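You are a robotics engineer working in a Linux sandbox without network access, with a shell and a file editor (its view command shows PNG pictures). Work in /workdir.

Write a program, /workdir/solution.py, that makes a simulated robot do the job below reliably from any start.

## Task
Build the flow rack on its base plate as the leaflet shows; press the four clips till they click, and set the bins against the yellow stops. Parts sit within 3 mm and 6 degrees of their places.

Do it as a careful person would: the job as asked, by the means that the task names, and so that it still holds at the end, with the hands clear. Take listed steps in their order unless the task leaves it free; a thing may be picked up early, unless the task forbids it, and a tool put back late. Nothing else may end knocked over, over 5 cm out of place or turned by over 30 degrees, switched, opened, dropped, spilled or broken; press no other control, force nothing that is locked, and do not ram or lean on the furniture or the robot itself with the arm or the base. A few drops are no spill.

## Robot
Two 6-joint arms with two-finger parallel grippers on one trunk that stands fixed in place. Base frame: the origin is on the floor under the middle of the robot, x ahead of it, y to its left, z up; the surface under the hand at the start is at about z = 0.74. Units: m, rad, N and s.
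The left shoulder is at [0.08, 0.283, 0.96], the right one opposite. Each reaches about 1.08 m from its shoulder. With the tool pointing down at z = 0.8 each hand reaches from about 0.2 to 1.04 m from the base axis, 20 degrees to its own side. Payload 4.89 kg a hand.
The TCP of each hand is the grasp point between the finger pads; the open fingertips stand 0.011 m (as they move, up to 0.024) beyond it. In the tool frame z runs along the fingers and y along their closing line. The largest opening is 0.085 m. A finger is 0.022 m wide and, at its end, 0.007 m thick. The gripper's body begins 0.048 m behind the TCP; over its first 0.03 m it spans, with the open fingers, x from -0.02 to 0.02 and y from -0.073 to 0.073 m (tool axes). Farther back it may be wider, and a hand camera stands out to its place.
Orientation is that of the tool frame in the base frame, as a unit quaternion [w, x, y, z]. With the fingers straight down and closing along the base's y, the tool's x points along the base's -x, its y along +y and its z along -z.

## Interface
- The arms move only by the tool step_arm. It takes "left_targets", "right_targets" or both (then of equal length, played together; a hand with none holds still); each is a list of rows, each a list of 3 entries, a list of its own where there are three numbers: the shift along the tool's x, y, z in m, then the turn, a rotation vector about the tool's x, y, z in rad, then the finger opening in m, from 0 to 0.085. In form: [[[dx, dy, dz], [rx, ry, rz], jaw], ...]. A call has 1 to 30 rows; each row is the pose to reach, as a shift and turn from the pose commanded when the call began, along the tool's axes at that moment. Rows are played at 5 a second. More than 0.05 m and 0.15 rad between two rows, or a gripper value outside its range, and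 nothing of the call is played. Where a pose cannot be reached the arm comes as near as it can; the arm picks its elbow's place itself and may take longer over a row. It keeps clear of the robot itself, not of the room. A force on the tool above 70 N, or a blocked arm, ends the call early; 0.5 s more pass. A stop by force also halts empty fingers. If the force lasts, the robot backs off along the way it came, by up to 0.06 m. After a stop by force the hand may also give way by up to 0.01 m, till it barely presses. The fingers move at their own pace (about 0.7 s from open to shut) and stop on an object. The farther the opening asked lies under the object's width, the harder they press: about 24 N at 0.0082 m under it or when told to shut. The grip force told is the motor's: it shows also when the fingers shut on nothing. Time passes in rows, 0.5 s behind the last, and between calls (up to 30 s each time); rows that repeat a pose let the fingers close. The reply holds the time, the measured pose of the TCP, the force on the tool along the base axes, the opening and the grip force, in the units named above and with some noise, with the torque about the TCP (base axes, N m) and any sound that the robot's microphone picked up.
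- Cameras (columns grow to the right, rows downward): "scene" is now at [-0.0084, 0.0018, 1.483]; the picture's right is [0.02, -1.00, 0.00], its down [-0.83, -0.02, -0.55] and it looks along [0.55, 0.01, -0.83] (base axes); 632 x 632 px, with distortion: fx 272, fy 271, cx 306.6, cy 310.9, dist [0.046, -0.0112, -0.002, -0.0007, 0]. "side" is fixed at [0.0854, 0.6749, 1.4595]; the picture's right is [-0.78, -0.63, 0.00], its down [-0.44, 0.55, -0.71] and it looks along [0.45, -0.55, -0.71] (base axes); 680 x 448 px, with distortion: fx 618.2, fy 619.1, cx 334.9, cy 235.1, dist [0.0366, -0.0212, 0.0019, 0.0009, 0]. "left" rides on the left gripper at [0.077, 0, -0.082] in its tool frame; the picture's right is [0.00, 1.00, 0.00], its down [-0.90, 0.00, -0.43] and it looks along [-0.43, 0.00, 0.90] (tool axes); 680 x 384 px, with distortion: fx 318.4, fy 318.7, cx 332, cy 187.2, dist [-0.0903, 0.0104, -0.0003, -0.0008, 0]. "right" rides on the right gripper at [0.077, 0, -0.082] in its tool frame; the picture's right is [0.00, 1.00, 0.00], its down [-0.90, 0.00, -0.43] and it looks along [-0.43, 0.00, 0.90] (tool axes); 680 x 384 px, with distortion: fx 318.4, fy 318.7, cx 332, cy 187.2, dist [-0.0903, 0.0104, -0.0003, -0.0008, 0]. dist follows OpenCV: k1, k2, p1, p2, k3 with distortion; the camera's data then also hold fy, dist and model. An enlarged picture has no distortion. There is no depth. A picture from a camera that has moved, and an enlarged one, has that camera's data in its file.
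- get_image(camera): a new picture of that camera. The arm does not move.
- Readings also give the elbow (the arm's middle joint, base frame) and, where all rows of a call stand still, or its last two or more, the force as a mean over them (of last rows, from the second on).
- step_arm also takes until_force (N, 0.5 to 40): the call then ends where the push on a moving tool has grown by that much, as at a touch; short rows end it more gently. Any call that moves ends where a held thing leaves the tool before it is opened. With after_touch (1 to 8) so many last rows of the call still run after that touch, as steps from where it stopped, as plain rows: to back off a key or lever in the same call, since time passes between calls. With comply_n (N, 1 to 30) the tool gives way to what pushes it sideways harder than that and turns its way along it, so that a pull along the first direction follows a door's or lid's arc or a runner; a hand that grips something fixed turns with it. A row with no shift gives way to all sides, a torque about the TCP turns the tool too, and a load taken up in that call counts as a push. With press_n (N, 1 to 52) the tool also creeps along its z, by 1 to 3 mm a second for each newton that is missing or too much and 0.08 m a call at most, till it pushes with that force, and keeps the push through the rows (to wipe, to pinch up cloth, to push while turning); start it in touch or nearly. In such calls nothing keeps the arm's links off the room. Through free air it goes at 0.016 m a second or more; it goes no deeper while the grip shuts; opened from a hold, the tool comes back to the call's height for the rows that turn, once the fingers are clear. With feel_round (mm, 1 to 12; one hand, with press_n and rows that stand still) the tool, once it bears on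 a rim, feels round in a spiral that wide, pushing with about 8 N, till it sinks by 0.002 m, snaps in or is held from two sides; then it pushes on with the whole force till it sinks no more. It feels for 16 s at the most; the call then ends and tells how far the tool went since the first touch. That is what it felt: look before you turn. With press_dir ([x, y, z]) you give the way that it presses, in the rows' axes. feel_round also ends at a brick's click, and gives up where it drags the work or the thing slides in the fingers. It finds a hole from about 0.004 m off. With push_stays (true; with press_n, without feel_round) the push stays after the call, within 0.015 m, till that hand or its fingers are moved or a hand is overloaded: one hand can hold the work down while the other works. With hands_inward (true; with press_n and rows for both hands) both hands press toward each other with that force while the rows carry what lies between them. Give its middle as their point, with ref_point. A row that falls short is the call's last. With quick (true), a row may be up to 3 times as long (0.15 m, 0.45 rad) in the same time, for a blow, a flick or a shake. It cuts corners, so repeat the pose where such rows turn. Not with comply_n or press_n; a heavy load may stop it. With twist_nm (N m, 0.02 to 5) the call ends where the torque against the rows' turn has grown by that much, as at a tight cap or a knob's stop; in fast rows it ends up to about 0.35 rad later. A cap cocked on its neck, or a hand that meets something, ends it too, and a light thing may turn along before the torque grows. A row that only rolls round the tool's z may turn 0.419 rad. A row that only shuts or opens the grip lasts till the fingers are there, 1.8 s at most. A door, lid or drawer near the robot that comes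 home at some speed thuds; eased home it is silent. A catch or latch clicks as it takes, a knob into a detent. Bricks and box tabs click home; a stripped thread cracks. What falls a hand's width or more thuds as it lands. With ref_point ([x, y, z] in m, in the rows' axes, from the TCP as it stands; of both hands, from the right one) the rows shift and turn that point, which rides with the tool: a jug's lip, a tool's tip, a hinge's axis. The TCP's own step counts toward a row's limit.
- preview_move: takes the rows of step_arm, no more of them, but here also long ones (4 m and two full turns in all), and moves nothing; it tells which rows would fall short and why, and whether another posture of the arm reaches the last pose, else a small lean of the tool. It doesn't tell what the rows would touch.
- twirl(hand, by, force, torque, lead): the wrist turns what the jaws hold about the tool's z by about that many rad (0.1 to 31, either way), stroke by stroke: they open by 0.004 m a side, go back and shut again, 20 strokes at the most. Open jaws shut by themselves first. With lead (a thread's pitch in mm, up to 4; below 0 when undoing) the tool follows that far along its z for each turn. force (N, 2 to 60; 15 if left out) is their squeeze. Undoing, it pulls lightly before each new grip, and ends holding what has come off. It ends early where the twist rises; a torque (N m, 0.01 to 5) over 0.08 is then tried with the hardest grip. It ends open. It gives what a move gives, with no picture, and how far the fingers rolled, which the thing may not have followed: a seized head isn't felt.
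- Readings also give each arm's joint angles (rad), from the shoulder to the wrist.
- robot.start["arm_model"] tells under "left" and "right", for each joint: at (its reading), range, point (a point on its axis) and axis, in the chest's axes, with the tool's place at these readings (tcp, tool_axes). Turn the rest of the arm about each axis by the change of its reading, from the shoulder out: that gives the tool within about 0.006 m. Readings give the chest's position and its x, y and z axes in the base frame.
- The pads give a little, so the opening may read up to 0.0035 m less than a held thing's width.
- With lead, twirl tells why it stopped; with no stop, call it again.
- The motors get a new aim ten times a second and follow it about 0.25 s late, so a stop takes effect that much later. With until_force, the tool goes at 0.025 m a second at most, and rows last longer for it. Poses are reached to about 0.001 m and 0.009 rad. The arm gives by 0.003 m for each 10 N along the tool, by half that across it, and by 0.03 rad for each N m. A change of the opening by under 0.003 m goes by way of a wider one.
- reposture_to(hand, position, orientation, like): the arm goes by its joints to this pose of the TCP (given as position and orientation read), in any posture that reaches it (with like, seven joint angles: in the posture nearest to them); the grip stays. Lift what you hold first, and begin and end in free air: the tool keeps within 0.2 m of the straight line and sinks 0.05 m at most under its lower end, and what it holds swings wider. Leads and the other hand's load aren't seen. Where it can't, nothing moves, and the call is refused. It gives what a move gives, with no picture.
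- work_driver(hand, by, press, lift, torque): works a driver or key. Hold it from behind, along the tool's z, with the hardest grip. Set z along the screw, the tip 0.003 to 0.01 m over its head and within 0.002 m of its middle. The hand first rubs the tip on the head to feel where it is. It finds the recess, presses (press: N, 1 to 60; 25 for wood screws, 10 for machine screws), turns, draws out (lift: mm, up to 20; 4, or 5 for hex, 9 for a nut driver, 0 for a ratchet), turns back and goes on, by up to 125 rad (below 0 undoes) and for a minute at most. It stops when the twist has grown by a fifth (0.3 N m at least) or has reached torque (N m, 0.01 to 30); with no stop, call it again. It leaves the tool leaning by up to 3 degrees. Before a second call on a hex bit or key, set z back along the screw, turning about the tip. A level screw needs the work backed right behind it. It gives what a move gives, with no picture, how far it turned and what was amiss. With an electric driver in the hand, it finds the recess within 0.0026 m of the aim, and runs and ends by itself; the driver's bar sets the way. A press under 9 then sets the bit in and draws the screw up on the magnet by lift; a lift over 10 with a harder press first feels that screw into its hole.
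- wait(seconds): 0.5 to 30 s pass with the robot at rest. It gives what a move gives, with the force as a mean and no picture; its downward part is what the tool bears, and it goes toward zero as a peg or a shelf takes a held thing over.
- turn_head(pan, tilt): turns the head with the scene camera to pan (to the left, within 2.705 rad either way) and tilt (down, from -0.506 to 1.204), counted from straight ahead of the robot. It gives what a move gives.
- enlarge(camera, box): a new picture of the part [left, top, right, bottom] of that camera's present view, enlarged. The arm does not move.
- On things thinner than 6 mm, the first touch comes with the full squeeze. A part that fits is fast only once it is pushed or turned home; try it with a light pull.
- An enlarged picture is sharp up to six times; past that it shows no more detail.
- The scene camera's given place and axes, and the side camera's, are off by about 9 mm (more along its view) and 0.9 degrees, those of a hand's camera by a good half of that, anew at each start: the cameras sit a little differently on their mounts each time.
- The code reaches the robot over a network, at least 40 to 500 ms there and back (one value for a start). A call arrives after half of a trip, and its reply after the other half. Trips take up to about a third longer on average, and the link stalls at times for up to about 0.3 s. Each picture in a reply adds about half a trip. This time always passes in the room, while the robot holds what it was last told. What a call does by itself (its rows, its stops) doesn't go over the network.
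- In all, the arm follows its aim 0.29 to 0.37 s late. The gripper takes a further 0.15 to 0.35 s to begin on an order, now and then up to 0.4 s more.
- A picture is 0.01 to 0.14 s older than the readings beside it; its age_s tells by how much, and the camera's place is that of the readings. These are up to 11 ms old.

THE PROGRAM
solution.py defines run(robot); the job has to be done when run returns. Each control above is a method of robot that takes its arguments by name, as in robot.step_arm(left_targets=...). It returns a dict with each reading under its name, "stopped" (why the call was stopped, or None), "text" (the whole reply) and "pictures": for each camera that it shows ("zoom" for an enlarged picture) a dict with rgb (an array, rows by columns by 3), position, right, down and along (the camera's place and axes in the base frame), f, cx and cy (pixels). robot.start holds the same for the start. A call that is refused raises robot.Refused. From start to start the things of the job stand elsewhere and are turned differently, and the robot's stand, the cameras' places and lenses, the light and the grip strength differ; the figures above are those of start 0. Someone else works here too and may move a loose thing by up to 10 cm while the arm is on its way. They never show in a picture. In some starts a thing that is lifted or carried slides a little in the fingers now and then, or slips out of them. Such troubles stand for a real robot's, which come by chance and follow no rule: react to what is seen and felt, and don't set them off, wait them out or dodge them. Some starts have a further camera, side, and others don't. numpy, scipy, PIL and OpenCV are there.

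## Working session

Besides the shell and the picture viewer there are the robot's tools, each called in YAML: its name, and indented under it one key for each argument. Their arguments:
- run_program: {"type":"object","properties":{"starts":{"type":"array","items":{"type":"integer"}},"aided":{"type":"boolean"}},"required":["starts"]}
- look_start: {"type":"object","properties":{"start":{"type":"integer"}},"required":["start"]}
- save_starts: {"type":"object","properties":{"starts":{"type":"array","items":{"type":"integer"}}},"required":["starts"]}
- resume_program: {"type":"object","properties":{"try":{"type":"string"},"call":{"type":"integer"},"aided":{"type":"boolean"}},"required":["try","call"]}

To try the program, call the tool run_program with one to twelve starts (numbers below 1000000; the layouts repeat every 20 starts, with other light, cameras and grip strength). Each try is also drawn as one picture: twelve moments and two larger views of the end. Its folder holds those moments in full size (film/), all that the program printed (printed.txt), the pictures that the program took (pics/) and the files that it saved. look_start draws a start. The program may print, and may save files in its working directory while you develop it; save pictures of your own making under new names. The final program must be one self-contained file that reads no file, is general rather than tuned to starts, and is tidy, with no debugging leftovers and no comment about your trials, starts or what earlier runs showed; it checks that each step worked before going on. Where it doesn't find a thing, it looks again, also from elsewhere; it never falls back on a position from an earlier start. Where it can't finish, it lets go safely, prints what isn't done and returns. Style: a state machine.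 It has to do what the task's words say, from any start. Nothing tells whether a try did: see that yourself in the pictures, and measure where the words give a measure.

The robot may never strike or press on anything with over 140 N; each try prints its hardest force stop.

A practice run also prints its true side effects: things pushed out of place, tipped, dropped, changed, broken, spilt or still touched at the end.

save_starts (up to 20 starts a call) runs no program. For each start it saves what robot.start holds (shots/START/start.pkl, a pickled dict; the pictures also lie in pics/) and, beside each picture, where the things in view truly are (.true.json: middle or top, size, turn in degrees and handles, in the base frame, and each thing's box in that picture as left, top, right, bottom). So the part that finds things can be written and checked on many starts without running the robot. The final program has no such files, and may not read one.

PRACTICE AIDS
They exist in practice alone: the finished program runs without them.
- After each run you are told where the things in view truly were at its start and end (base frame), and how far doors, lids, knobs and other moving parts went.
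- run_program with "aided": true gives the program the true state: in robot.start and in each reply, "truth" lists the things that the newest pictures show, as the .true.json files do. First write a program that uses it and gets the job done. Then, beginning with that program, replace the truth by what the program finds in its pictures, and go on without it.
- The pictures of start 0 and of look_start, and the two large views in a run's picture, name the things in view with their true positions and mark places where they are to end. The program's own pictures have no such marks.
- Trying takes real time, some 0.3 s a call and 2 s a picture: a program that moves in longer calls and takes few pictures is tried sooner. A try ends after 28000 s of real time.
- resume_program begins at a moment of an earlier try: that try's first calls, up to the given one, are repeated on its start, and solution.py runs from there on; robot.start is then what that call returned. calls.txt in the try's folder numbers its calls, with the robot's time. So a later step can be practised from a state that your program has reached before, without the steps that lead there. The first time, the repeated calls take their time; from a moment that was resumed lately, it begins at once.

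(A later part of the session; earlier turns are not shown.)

```bash
cd /workdir && ls -la . src dev runs && cat src/a_geometry.py
```

```text
.:
total 44
drwxr-xr-x  8 agent agent 4096 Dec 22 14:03 .
drwxr-xr-x 22 root  root  4096 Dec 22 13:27 ..
drwxr-xr-x  2 agent agent 4096 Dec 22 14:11 dev
drwxr-xr-x  2 agent agent 4096 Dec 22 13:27 pics
drwxr-xr-x  9 agent agent 4096 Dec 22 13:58 runs
drwxr-xr-x 22 agent agent 4096 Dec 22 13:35 shots
-rw-r--r--  1 agent agent 5268 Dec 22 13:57 solution.py
drwxr-xr-x  2 agent agent 4096 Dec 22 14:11 src
drwxr-xr-x  3 agent agent 4096 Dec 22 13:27 start0

dev:
total 60
drwxr-xr-x 2 agent agent 4096 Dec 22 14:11 .
drwxr-xr-x 8 agent agent 4096 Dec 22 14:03 ..
-rw-r--r-- 1 agent agent 2060 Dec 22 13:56 ba.py
-rw-r--r-- 1 agent agent  320 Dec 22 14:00 data.py
-rw-r--r-- 1 agent agent 1649 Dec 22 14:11 lib.py
-rw-r--r-- 1 agent agent 2701 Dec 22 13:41 mini.py
-rw-r--r-- 1 agent agent  480 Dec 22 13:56 mount0.pkl
-rw-r--r-- 1 agent agent 2191 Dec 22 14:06 mounts.pkl
-rw-r--r-- 1 agent agent 2599 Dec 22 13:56 ortho.py
-rw-r--r-- 1 agent agent 3299 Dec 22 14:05 pba.py
-rw-r--r-- 1 agent agent  433 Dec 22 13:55 sheet.py
-rw-r--r-- 1 agent agent  896 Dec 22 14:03 t1.py
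-rw-r--r-- 1 agent agent 1828 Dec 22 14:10 t2.py
-rw-r--r-- 1 agent agent 1694 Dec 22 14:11 t3.py
-rw-r--r-- 1 agent agent 1217 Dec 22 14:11 t4.py

runs:
total 36
drwxr-xr-x 9 agent agent 4096 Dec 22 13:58 .
drwxr-xr-x 8 agent agent 4096 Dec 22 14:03 ..
drwxr-xr-x 4 agent agent 4096 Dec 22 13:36 002_start0
drwxr-xr-x 4 agent agent 4096 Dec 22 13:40 003_start0
drwxr-xr-x 4 agent agent 4096 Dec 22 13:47 004_start0
drwxr-xr-x 4 agent agent 4096 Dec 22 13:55 005_start0
drwxr-xr-x 4 agent agent 4096 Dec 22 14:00 006_start100
drwxr-xr-x 4 agent agent 4096 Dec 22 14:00 006_start105
drwxr-xr-x 4 agent agent 4096 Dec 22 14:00 006_start118

src:
total 44
drwxr-xr-x 2 agent agent  4096 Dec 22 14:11 .
drwxr-xr-x 8 agent agent  4096 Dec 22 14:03 ..
-rw-r--r-- 1 agent agent  8015 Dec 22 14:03 a_geometry.py
-rw-r--r-- 1 agent agent  4632 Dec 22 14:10 b_models.py
-rw-r--r-- 1 agent agent  2504 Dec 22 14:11 c_kinds.py
-rw-r--r-- 1 agent agent 14170 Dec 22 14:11 d_vision.py
"""Builds the flow rack on its base plate, in the leaflet's order.

Every part has a small solid model. The models are fitted to the edges in the cameras' pictures to
find the parts, to see how they sit in the fingers and to check them once they are placed. The same
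models keep the hands clear of everything else. A state machine (class Job) runs the work.

Lengths are in metres unless multiplied by MM. A pose is a 4 x 4 matrix. The rack's frame has its
origin on the table between the four sockets, x toward the tall posts and z up.
"""
import itertools
from dataclasses import dataclass, field
from functools import cached_property, lru_cache

import cv2
import numpy as np
from scipy.optimize import least_squares
from scipy.spatial import ConvexHull
from scipy.spatial.transform import Rotation

MM = 0.001
DEG = np.pi / 180
X, Y, Z = np.eye(3)


# ---------------------------------------------------------------------------------------- geometry

def pose(position=(0, 0, 0), rotvec=(0, 0, 0)):
    matrix = np.eye(4)
    matrix[:3, :3] = cv2.Rodrigues(np.array(rotvec, float))[0]
    matrix[:3, 3] = position
    return matrix


def turn(axis, angle):
    return pose(rotvec=axis * angle)


def inverse(matrix):
    return np.linalg.inv(matrix)


def moved(matrix, points):
    return points @ matrix[:3, :3].T + matrix[:3, 3]


def turned(matrix, vectors):
    return vectors @ matrix[:3, :3].T


def rotvec_of(matrix):
    return Rotation.from_matrix(matrix[:3, :3]).as_rotvec()


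def length(vectors):
    return np.linalg.norm(vectors, axis=-1)


def unit(vectors):
    return vectors / np.maximum(length(vectors), 1e-12)[..., None]


def nudged(matrix, change, axes=np.eye(4)):
    """The pose shifted by change[:3] and turned about its own origin by change[3:], in given axes."""
    result = pose(rotvec=turned(axes, change[3:])) @ matrix
    result[:3, 3] = matrix[:3, 3] + turned(axes, change[:3])
    return result


def thinned(indices, count):
    """At most count of the indices, evenly spread."""
    if len(indices) <= count:
        return indices
    return indices[np.linspace(0, len(indices) - 1, count).astype(int)]


def box(x, y, z):
    """Corners of a box, from its spans in mm."""
    return np.array(list(itertools.product(x, y, z))) * MM


def prism(outline, half_width):
    """Corners of an outline in x and z (mm), drawn out along y."""
    return np.array([(x, y, z) for x, z in outline for y in (-half_width, half_width)]) * MM


def lathed(outline, sides=24):
    """Corners of a round body about z, from pairs of radius and z in mm."""
    angles = np.arange(sides) * 2 * np.pi / sides
    return np.array([(r * np.cos(a), r * np.sin(a), z) for r, z in outline for a in angles]) * MM


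class Shape:
    """A rigid body made of convex solids, each given as its colour and its corners."""

    def __init__(self, solids, spacing=2 * MM):
        self.solids = solids
        self.spacing = spacing
        self.hulls = [ConvexHull(corners) for _, corners in solids]
        planes = [np.unique(hull.equations.round(6), axis=0) for hull in self.hulls]
        self.planes = np.concatenate(planes)
        self.first_planes = np.cumsum([0] + [len(p) for p in planes[:-1]])
        self.corners = np.concatenate([corners for _, corners in solids])
        self.low, self.high = self.corners.min(0), self.corners.max(0)
        self.radius = length(self.corners).max()

    def distance(self, points):
        """How far each point lies outside the body, at least; below zero inside it."""
        heights = points @ self.planes[:, :3].T + self.planes[:, 3]
        return np.maximum.reduceat(heights, self.first_planes, axis=1).min(1)

    def hides(self, points, eye, swell):
        """Whether the body, grown by swell, lies between each point and the eye."""
        heights = points @ self.planes[:, :3].T + self.planes[:, 3] - swell
        rates = (eye - points) @ self.planes[:, :3].T + 1e-12
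        crossing = -heights / rates
        enters = np.maximum.reduceat(np.where(rates < 0, crossing, 0), self.first_planes, axis=1)
        leaves = np.minimum.reduceat(np.where(rates > 0, crossing, 1), self.first_planes, axis=1)
        return (enters < leaves).any(1)

    @cached_property
    def edges(self):
        """Points along the outer edges: places, directions and the normals of the two faces."""
        samples = []
        for hull in self.hulls:
            for face, neighbours in enumerate(hull.neighbors):
                for corner, other in enumerate(neighbours):
                    first, second = hull.equations[[face, other], :3]
                    if other < face or first @ second > 0.9999:
                        continue
                    a, b = hull.points[np.delete(hull.simplices[face], corner)]
                    count = int(round(length(b - a) / self.spacing))
                    samples += [(a + (b - a) * (k + 0.5) / count, unit(b - a), first, second)
                                for k in range(count)]
        points, directions, first, second = map(np.array, zip(*samples))
        bare = np.ones(len(points), bool)
        for normal, other in ((first, second), (second, first)):
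            onward = unit(other - normal * np.sum(normal * other, 1, keepdims=True))
            bare &= self.distance(points + 0.5 * MM * onward) > 0.02 * MM
        return points[bare], directions[bare], first[bare], second[bare]

    @cached_property
    def skin(self):
        """Points spread over the outer faces: places, normals and colours."""
        points, normals, colours = [], [], []
        for (colour, _), hull in zip(self.solids, self.hulls):
            a, b, c = hull.points[hull.simplices].transpose(1, 0, 2)
            areas = np.cumsum(length(np.cross(b - a, c - a)) / 2)
            count = int(areas[-1] / (1.5 * self.spacing) ** 2) + 1
            faces = np.searchsorted(areas, (np.arange(count) + 0.5) * areas[-1] / count)
            shares = np.outer(np.arange(1, count + 1), (0.7548777, 0.5698403)) % 1
            shares = np.where(shares.sum(1, keepdims=True) > 1, 1 - shares, shares)
            points.append(a[faces] + shares[:, :1] * (b - a)[faces] + shares[:, 1:] * (c - a)[faces])
            normals.append(hull.equations[faces, :3])
            colours += [colour] * count
        points, normals = np.concatenate(points), np.concatenate(normals)
        bare = self.distance(points + 0.2 * MM * normals) > 0
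        return points[bare], normals[bare], np.array(colours)[bare]

    @cached_property
    def probes(self):
        """The points that stand for the body when its room is checked."""
        return np.concatenate([self.skin[0], self.edges[0][::2], self.corners])


@dataclass(eq=False)
class Thing:
    """A shape at a pose. Parts of the rack also have a kind."""
    shape: Shape
    pose: np.ndarray
    kind: "Kind" = None
    score: float = 0.0

    @property
    def position(self):
        return self.pose[:3, 3]

    @property
    def bottom(self):
        return moved(self.pose, self.shape.corners)[:, 2].min()

    @property
    def top(self):
        return moved(self.pose, self.shape.corners)[:, 2].max()

    def at(self, new_pose):
        return Thing(self.shape, new_pose, self.kind)

    def hides(self, points, eye, swell):
        to_local = inverse(self.pose)
        return self.shape.hides(moved(to_local, points), moved(to_local, eye), swell)

    def clearance(self, others, enough):
        """The least gap to the other things, counted up to enough."""
        gap = enough
        for other in others:
            if length(other.position - self.position) > self.shape.radius + other.shape.radius + gap:
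                continue
            points = moved(inverse(other.pose) @ self.pose, self.shape.probes)
            reach = max(gap, 0)
            near = ((points > other.shape.low - reach) & (points < other.shape.high + reach)).all(1)
            if near.any():
                gap = min(gap, other.shape.distance(points[near]).min())
        return gap
```

```bash
cd /workdir && cat src/b_models.py src/c_kinds.py
```

```text
# ------------------------------------------------------------------------------------------ models

def mirrored(solids, axis):
    """The solids together with their mirror images along the axis."""
    return solids + [(colour, corners * (1 - 2 * axis)) for colour, corners in solids]


def centred(solids, spacing=2 * MM):
    """A part's shape, with its origin in the middle of its bounds."""
    corners = np.concatenate([corners for _, corners in solids])
    middle = (corners.min(0) + corners.max(0)) / 2
    return Shape([(colour, corners - middle) for colour, corners in solids], spacing)


def pipe_shape(colour, size, attitude=np.eye(4)):
    end = size / 2
    cap = [("black", lathed([(14, end - 4), (14, end - 2), (12, end)]))]
    solids = [(colour, lathed([(14, 4 - end), (14, end - 4)]))] + mirrored(cap, Z)
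    return centred([(paint, turned(attitude, corners)) for paint, corners in solids])


def saddle_shape():
    wall = prism([(14.3, 21), (17.8, 21), (17.8, 42.8), (16.9, 44), (14.3, 38.6)], 13)
    shoulder = prism([(17, 20.7), (21.3, 26), (21.3, 30), (17, 30)], 13)
    cup = lathed([(18, 0), (18, 24)])
    return centred([("black", cup)] + mirrored([("black", wall), ("black", shoulder)], X))


def clip_shape():
    leg = prism([(21.3, 0), (21.3, 19), (19.1, 18), (19.1, 3), (20.6, 0)], 12)
    slant = prism([(21.3, 19), (14.8, 25), (14, 22.8), (19.1, 18)], 12)
    bridge = prism([(14.8, 25), (14, 22.8), (-14, 22.8), (-14.8, 25)], 12)
    return centred([("grey", bridge)] + mirrored([("mirror", leg), ("mirror", slant)], X))


def track_shape():
    fins = [("mirror", box((x, x + 4), (-20, 20), (0, 19))) for x in (-85.8, -50.6, 47.9, 80.5)]
    floor = ("grey", box((-95, 95), (-28, 28), (19, 22)))
    wall = np.concatenate([box((-95, 95), (25, 28), (22, 31)), box((-95, 95), (27, 28), (34,))])
    stop = ("yellow", box((-95, -91), (-25, 25), (22, 38)))
    return centred([floor, stop] + fins + mirrored([("grey", wall)], Y), 3 * MM)


def bin_shape(colour):
    side = prism([(-40, 0), (40, 0), (40, 42), (-22, 42), (-40, 24)], 1.25) + 22.75 * MM * Y
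    floor = box((-40, 40), (-24, 24), (0, 3))
    front = box((-40, -37.5), (-24, 24), (0, 24))
    back = box((37.5, 40), (-24, 24), (0, 42))
    return centred([(colour, c) for c in (floor, front, back)] + mirrored([(colour, side)], Y))


def plate_shape():
    sockets = [("black", lathed([(18.45, 8), (18.45, 33)]) + np.array([x, y, 0]) * MM)
               for x in (-65, 65) for y in (-85, 85)]
    slot = ("black", box((-113.9, -98.2), (-41.9, 41.9), (8, 21)))
    plate = ("grey", box((-117.8, 89.8), (-109.8, 109.8), (0, 8)))
    return Shape([plate, slot] + sockets, 4 * MM)


def fingertip(jaw):
    """How far the fingertips stand beyond the TCP at this opening."""
    return np.sqrt(0.0575 ** 2 - (jaw / 2 - 0.0057) ** 2) - 0.033


@lru_cache(maxsize=None)
def gripper_shape(jaw_mm):
    """The gripper with its camera and wrist, in the tool's frame."""
    pad, tip = jaw_mm / 2, fingertip(jaw_mm * MM) / MM
    swing = np.arctan2(tip + 33, pad - 5.7) - np.arctan2(44, 37) - 0.13
    elbow_y, elbow_z = 30.6 + 31.8 * np.cos(swing), -83.5 + 31.8 * np.sin(swing)
    knuckle_y, knuckle_z = 25 + 1.02 * pad, tip - 47 - 0.1 * pad
    root = box((-14, 14), (pad + 1, pad + 14), (tip - 38, tip - 50))
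    knuckle = box((-10, 10), (knuckle_y - 6, knuckle_y + 6), (knuckle_z - 5, knuckle_z + 5))
    elbow = box((-10, 10), (elbow_y - 6, elbow_y + 7), (elbow_z - 10, elbow_z + 5))
    finger = [box((-11, 11), (pad, pad + 7), (tip, tip - 38)),
              np.concatenate([box((-7.5, 7.5), (pad + 7, pad + 11), (tip - 6,)),
                              box((-7.5, 7.5), (pad + 7, pad + 13.3), (tip - 11, tip - 38))]),
              np.concatenate([root, knuckle]),
              np.concatenate([knuckle, elbow]),
              np.concatenate([root, box((-20, 20), (7, 20), (-84, -70)),
                              box((-20, 20), (0.7 * pad + 3, 0.7 * pad + 16), (tip - 60,))])]
    body = [np.concatenate([box((-15, 15), (-20, 20), (-48,)), box((-15, 15), (-42, 42), (-75, -97))]),
            lathed([(38, -96), (40, -200)], 12),
            box((-55, -30), (-16, 16), (-80, -120))]
    camera = [prism([(61, -92), (85, -80), (97, -104), (74, -115)], 16),
              prism([(35, -112), (65, -99), (70, -109), (35, -123)], 8)]
    hand = mirrored([("black", c) for c in finger], Y) + [("black", c) for c in body]
    return Shape(hand, 3 * MM), Shape(hand + [("black", c) for c in camera], 3 * MM)


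def gripper(tool_pose, jaw, with_camera=True):
    return Thing(gripper_shape(int(round(jaw / MM)))[with_camera], tool_pose)


# ------------------------------------------------------------------------- the parts and the leaflet

@dataclass(frozen=True, eq=False)
class Grip:
    """A way to hold a part: the fingers close along an axis of the part, their tips at a spot."""
    axis: np.ndarray
    width: float
    spots: tuple
    cost: float = 0.0


def grip(axis, width, spots, cost=0.0):
    return Grip(axis, width * MM, tuple(np.array(spots) * MM), cost)


@dataclass(frozen=True, eq=False)
class Kind:
    """A kind of part. Its first rest is upright; the others are ways to lie after a fall."""
    name: str
    shape: Shape
    rests: tuple = (np.eye(4),)
    twins: tuple = (np.eye(4),)
    spin_axis: np.ndarray = None
    grips: tuple = ()
    fallen_grips: tuple = ()


UPRIGHT, HALF_TURN = np.eye(4), turn(Z, np.pi)
OVERTURNED, ON_SIDE, ON_END = turn(X, np.pi), turn(X, np.pi / 2), turn(Y, np.pi / 2)


def post_kind(name, colour, size):
    return Kind(name, pipe_shape(colour, size), (UPRIGHT, ON_END), (UPRIGHT, OVERTURNED), Z,
                grips=(grip(Y, 28, [(0, 0, size / 2 - 30), (0, 0, size / 2 - 20)]),))


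def bin_kind(colour):
    rests = (UPRIGHT, OVERTURNED, ON_SIDE, ON_SIDE.T, ON_END, ON_END.T)
    return Kind(f"{colour} bin", bin_shape(colour), rests, grips=(grip(Y, 48, [(2, 0, -1)]),))


LONG_POST = post_kind("cream post", "grey", 95)
SHORT_POST = post_kind("blue post", "blue", 70)
SADDLE = Kind("saddle", saddle_shape(), (UPRIGHT, OVERTURNED, ON_SIDE, turn(Y, 83 * DEG)),
              (UPRIGHT, HALF_TURN),
              grips=(grip(X, 35.6, [(0, 0, 10)]), grip(Y, 36, [(0, 0, -14)], 1)))
RAIL = Kind("rail", pipe_shape("grey", 210, ON_SIDE), twins=(UPRIGHT, HALF_TURN), spin_axis=Y,
            grips=(grip(X, 28, [(0, 0, -7)]),))
CLIP = Kind("clip", clip_shape(), (UPRIGHT, OVERTURNED, ON_SIDE, ON_END), (UPRIGHT, HALF_TURN),
            grips=(grip(X, 42.6, [(0, 0, -7)]), grip(Y, 24, [(0, 0, 8)], 2)))
TRACK = Kind("track", track_shape(), (UPRIGHT, OVERTURNED, ON_SIDE, ON_SIDE.T),
             grips=(grip(Y, 56, [(0, 0, 2)]),))
RED_BIN, YELLOW_BIN = bin_kind("red"), bin_kind("yellow")
SIGN = Kind("sign", centred([("green", box((0, 3), (0, 70), (0, 46)))]), (UPRIGHT, ON_END),
            (UPRIGHT, HALF_TURN), grips=(grip(Y, 70, [(0, 0, 5)]),))
PLATE = Kind("base plate", plate_shape())
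LEAFLET = Kind("leaflet", centred([("grey", prism([(0, 0), (145, 268), (146, 0)], 211))], 12 * MM))
PART_KINDS = (LONG_POST, SHORT_POST, SADDLE, RAIL, CLIP, TRACK, YELLOW_BIN, RED_BIN, SIGN)
```

```bash
cd /workdir && cat src/d_vision.py
```

```text
# ------------------------------------------------------------------------------------------ vision

COLOURS = ("black", "blue", "green", "grey", "red", "yellow")
DIRECTIONS = 8
MARGIN = 100
PATCH = 0.06
ON_LEVEL = (0.02, 0.02, 0, 0, 0, 0.3)


def ramp(values, low, high):
    return np.clip((values - low) / (high - low), 0, 1)


def sampled(image, pixels):
    """The image's values at pixels, an array of rows by columns by 2."""
    return cv2.remap(image, pixels.astype(np.float32), None, cv2.INTER_LINEAR)


class View:
    """A picture without distortion, with its camera's pose and the fingers that stand in it."""

    def __init__(self, picture, camera_pose, fingers=()):
        self.rgb = cv2.GaussianBlur(picture["rgb"].astype(np.float32), (0, 0), 0.8)
        self.focal = picture["f"]
        self.centre = np.array([picture["cx"], picture["cy"]])
        self.size = np.array(self.rgb.shape[1::-1])
        self.pose = camera_pose
        self.fingers = list(fingers)
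        self.coarse = {}
        self.slopes = [cv2.Scharr(self.rgb, -1, *order, scale=1 / 32) for order in ((1, 0), (0, 1))]

    @property
    def eye(self):
        return self.pose[:3, 3]

    def project(self, points):
        local = (points - self.eye) @ self.pose[:3, :3]
        return self.centre + self.focal * local[..., :2] / np.maximum(local[..., 2:], MM)

    def point_at(self, pixel, height):
        """The point at this height that the pixel shows."""
        ray = turned(self.pose, np.append((pixel - self.centre) / self.focal, 1))
        return self.eye + ray * (height - self.eye[2]) / ray[2]

    def scale(self, point):
        """Pixels per metre at the point."""
        return self.focal / max((point - self.eye) @ self.pose[:3, 2], 0.03)

    @cached_property
    def colours(self):
        """For each colour, a picture of how well it matches; the blue table sets the balance."""
        red, green, blue = self.rgb.transpose(2, 0, 1)
        table = (blue > 1.5 * red) & (green > 1.3 * red) & (blue > green) & (blue < 1.45 * green)
        if table.mean() > 0.01:
            gain = np.array([0.53, 1, 1.32]) / np.median(self.rgb[table], 0)
        else:
            gain = 1 / 120
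        balanced = (self.rgb * gain + 0.02).astype(np.float32)
        red, green, blue = balanced.transpose(2, 0, 1)
        warmth, coolness, value = red / green, blue / green, balanced.max(2)
        paleness = balanced.min(2) / value
        bluish = ramp(warmth, 0.85, 0.7) * ramp(coolness, 1.05, 1.18)
        return {"table": bluish * ramp(coolness, 1.6, 1.45) * ramp(value, 0.5, 0.7),
                "blue": bluish * ramp(coolness, 1.4, 1.52) * ramp(value, 0.25, 0.4),
                "black": ramp(value, 0.8, 0.6) * ramp(warmth, 1.5, 1.25) * ramp(coolness, 0.6, 0.8),
                "grey": ramp(paleness, 0.6, 0.75) * ramp(value, 0.5, 0.7),
                "red": ramp(warmth, 1.4, 1.7) * ramp(coolness, 0.45, 0.65),
                "yellow": ramp(coolness, 0.8, 0.65) * ramp(warmth, 0.95, 1.08) * ramp(warmth, 1.9, 1.6),
                "green": ramp(warmth, 0.85, 0.72) * ramp(coolness, 1.05, 0.92)}

    @cached_property
    def layers(self):
        """Pictures of the edge strength in each direction, then those of the colours."""
        dx, dy = self.slopes
        xx, yy, xy = (dx * dx).sum(2), (dy * dy).sum(2), (dx * dy).sum(2)
        angle = 0.5 * np.arctan2(2 * xy, xx - yy)
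        size = np.maximum(np.sqrt(xx + yy) - 1.5, 0)
        edges = [size / (size + 6) * np.cos(angle - k * np.pi / DIRECTIONS) ** 8 for k in range(DIRECTIONS)]
        return edges + [self.colours[name] for name in COLOURS]

    def coarse_layers(self, shrink):
        """The layers made smaller, with widened edges and a margin."""
        if shrink not in self.coarse:
            spread = np.ones((2 * int(1.4 * shrink + 0.5) + 1,) * 2)
            layers = [cv2.dilate(layer, spread) for layer in self.layers[:DIRECTIONS]]
            layers = [cv2.resize(layer, None, fx=1 / shrink, fy=1 / shrink, interpolation=cv2.INTER_AREA)
                      for layer in layers + self.layers[DIRECTIONS:]]
            self.coarse[shrink] = np.pad((255 * np.array(layers)).astype(np.uint8),
                                         ((0, 0), (MARGIN, MARGIN), (MARGIN, MARGIN)), constant_values=90)
        return self.coarse[shrink]

    def colour_at(self, points, colour):
        return sampled(self.colours[colour], self.project(points)[None])[0]

    def shows(self, points, blockers=()):
        """Whether each point is in the picture and not behind the fingers or a blocker."""
        pixels = self.project(points)
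        seen = ((pixels > 3) & (pixels < self.size - 4)).all(1)
        rays = unit(points - self.eye)
        for blocker in [*self.fingers, *blockers]:
            near = seen & (length(np.cross(rays, blocker.position - self.eye)) < blocker.shape.radius)
            if near.any():
                seen[near] = ~blocker.hides(points[near] - 4 * MM * rays[near], self.eye, 0.7 * MM)
        return seen

    def edge_matches(self, thing, chosen, reach):
        """For chosen edge points of the thing: the nearby edge pixel, its normal and its strength."""
        points, directions = (values[chosen] for values in thing.shape.edges[:2])
        pixels = self.project(moved(thing.pose, points))
        along = unit(self.project(moved(thing.pose, points + MM * directions)) - pixels)
        normals = along[:, ::-1] * (1, -1)
        steps = np.arange(-np.ceil(reach) - 1, np.ceil(reach) + 2)
        lines = pixels[:, None] + steps[:, None] * normals[:, None]
        slopes = np.stack([sampled(slope, lines) for slope in self.slopes], -1)
        across = length(np.einsum("nscd,nd->nsc", slopes, normals))
        askew = length(np.einsum("nscd,nd->nsc", slopes, along))
        clean = np.maximum(across - 1.5 * askew - 0.5, 0)[:, 1:-1]
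        before, here, after = across[:, :-2], across[:, 1:-1], across[:, 2:]
        strength = clean / (clean + 4) * ((here >= before) & (here > after))
        best = np.argmax(strength * np.exp(-0.5 * (steps[1:-1] / reach) ** 2), 1)
        index = np.arange(len(best)), best
        fraction = 0.5 * (after - before)[index] / np.maximum((2 * here - before - after)[index], 1e-3)
        offsets = steps[1:-1][best] + np.clip(fraction, -0.5, 0.5)
        return pixels + offsets[:, None] * normals, normals, strength[index]


@lru_cache(maxsize=20000)
def facing(shape, eye):
    """Indices of the shape's edge points, of its outline and of its skin points seen from the eye."""
    eye = np.array(eye)
    points, _, first, second = shape.edges
    fronts = [np.sum((eye - points) * normals, 1) > 0 for normals in (first, second)]
    on_outline = fronts[0] != fronts[1]
    creased = fronts[0] & fronts[1] & (np.sum(first * second, 1) < 0.8)
    edges = thinned(np.flatnonzero(on_outline | creased), 500)
    edges = edges[~shape.hides(points[edges], eye, -0.05 * MM)]
    points, normals, colours = shape.skin
    squareness = np.sum(unit(eye - points) * normals, 1)
    lots = np.arange(len(points)) * 0.618034 % 1
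    skin = thinned(np.flatnonzero((squareness > lots) & (colours != "mirror")), 120)
    skin = skin[~shape.hides(points[skin], eye, -0.05 * MM)]
    return edges, edges[on_outline[edges]], skin


def seen_edges(view, thing, blockers):
    edges = facing(thing.shape, tuple(moved(inverse(thing.pose), view.eye).round(3)))[0]
    return edges[view.shows(moved(thing.pose, thing.shape.edges[0][edges]), blockers)]


def edge_misfit(view, thing_pose, points, targets, normals):
    """How far, in pixels, the model's edge points lie off the picture's edges."""
    return np.sum((view.project(moved(thing_pose, points)) - targets) * normals, 1)


def fit(thing, views, freedom, blockers=(), reaches=(4, 2.5, 1.5, 1), axes=np.eye(4)):
    """The thing moved so that its edges meet those in the views.

    Freedom tells how far it may be off in each of the three shifts and three turns about the axes.
    Edges are sought within each of the reaches (mm) in turn.
    """
    free = np.flatnonzero(freedom)
    basis = np.diag(np.array(freedom, float))[free]
    change = np.zeros(len(free))
    for reach in reaches:
        now = thing.at(nudged(thing.pose, change @ basis, axes))
        matches = []
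        for view in views:
            chosen = seen_edges(view, now, blockers)
            if len(chosen) > 10:
                pixels = max(reach * MM * view.scale(now.position), 1.5)
                matches.append((view, pixels, thing.shape.edges[0][chosen],
                                *view.edge_matches(now, chosen, pixels)))
        for _ in range(3):
            poses = [nudged(thing.pose, (change + step) @ basis, axes)
                     for step in [0, *1e-3 * np.eye(len(free))]]
            normal_matrix, pull = 4 * np.eye(len(free)), -4 * change
            for view, pixels, points, targets, normals, strength in matches:
                misfit, *others = [edge_misfit(view, p, points, targets, normals) for p in poses]
                slopes = (np.array(others) - misfit) / 1e-3
                weights = strength ** 2 / (1 + (misfit / (0.4 * pixels)) ** 2)
                normal_matrix += (slopes * weights) @ slopes.T
                pull -= (slopes * weights) @ misfit
            change = change + np.linalg.solve(normal_matrix, pull)
    return thing.at(nudged(thing.pose, change @ basis, axes))


def rated(thing, views, blockers=()):
    """The thing with its score: from 0 to 1, how well its outline and colours agree with the views."""
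    shape = thing.shape
    strengths, colours, coverage = [np.zeros(5)], [np.zeros(1)], 0
    for view in views:
        _, outline, skin = facing(shape, tuple(moved(inverse(thing.pose), view.eye).round(3)))
        seen = outline[view.shows(moved(thing.pose, shape.edges[0][outline]), blockers)]
        if len(seen) < 10:
            continue
        coverage += len(seen) / len(outline)
        pixels = max(MM * view.scale(thing.position), 2)
        targets, normals, strength = view.edge_matches(thing, seen, pixels)
        misfit = edge_misfit(view, thing.pose, shape.edges[0][seen], targets, normals)
        strengths.append(np.minimum(1.6 * strength, 1) * np.exp(-(misfit / pixels) ** 2))
        points, paints = moved(thing.pose, shape.skin[0][skin]), shape.skin[2][skin]
        shown = view.shows(points, blockers)
        colours += [view.colour_at(points[shown & (paints == paint)], paint) for paint in set(paints[shown])]
    score = np.concatenate(strengths).mean() * min(1.15 * np.concatenate(colours).mean(), 1)
    return Thing(shape, thing.pose, thing.kind, float(score * min(coverage / 0.4, 1)))


def slide_model(view, thing, headings, reach):
    """The thing at the heading and the place within reach where it best meets a coarse picture."""
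    shape = thing.shape
    cell = max(1.2 * MM, shape.radius / 65, reach / 45)
    shrink = max(round(2 * cell * view.scale(thing.position)) / 2, 1)
    half = min(int(reach * view.scale(thing.position) / shrink) + 1, MARGIN // 2 - 1)
    layers = view.coarse_layers(shrink)
    windows = np.lib.stride_tricks.sliding_window_view(layers, (2 * half + 1,) * 2, axis=(1, 2))

    def response(layer, pixels):
        corners = np.round((pixels + 0.5) / shrink - 0.5).astype(int) + MARGIN - half
        columns, rows = np.clip(corners, 0, np.array(windows.shape[2:0:-1]) - 1).T
        return windows[layer, rows, columns].sum(0, dtype=np.uint16) / (255.0 * max(len(pixels), 1))

    best = thing.at(thing.pose)
    for heading in headings:
        trial = nudged(thing.pose, heading * np.eye(6)[5])
        _, outline, skin = facing(shape, tuple((moved(inverse(trial), view.eye) / 0.03).round() * 0.03))
        outline, skin = thinned(outline, 120), thinned(skin, 40)
        scores = response(DIRECTIONS + np.searchsorted(COLOURS, shape.skin[2][skin]),
                          view.project(moved(trial, shape.skin[0][skin])))
        if scores.max() < 0.2:
            break
        if scores.max() < max(best.score, 0.5):
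            continue
        points, directions = (values[outline] for values in shape.edges[:2])
        pixels = view.project(moved(trial, points))
        along = view.project(moved(trial, points + MM * directions)) - pixels
        layer = np.round(np.arctan2(-along[:, 0], along[:, 1]) * DIRECTIONS / np.pi).astype(int)
        scores = np.minimum(1.15 * scores, 1) * response(layer % DIRECTIONS, pixels)
        if scores.max() > best.score:
            shift = (np.array(np.unravel_index(scores.argmax(), scores.shape))[::-1] - half) * shrink
            trial[:3, 3] = view.point_at(view.project(thing.position) + shift, thing.position[2])
            best = Thing(shape, trial, thing.kind, scores.max())
    return best


def search_patch(views, guess, reach=0.65 * PATCH):
    """Rough finds of a thing that lies as the guess does, within reach of it and at any heading."""
    kind = guess.kind
    step = min(15 * DEG, max(7 * MM / guess.shape.radius, 3 * DEG))
    up = turned(inverse(guess.pose), Z)
    if kind.spin_axis is not None and abs(up @ kind.spin_axis) > 0.9:
        headings = [0]
    else:
        alike = kind.spin_axis is not None or any(turned(twin, up) @ up > 0.9 for twin in kind.twins[1:])
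        headings = np.arange(0, np.pi if alike else 2 * np.pi, step)
    showing = [view for view in views if view.shows(guess.position[None])[0]]
    showing.sort(key=lambda view: np.abs(view.project(guess.position) / view.size - 0.5).max())
    finds = []
    for view in showing[:2]:
        rough = slide_model(view, guess, headings, reach)
        if rough.score > 0.25:
            finds.append(slide_model(view, rough, np.linspace(-step, step, 7), 10 * MM))
    return finds


def distinct(finds, count):
    """The best finds, leaving out those that repeat a better one."""
    kept = []
    for find in sorted(finds, key=lambda thing: -thing.score):
        if len(kept) < count and all(length(find.position - other.position) > 8 * MM
                                     or abs(find.pose - other.pose).max() > 0.2 for other in kept):
            kept.append(find)
    return kept
```

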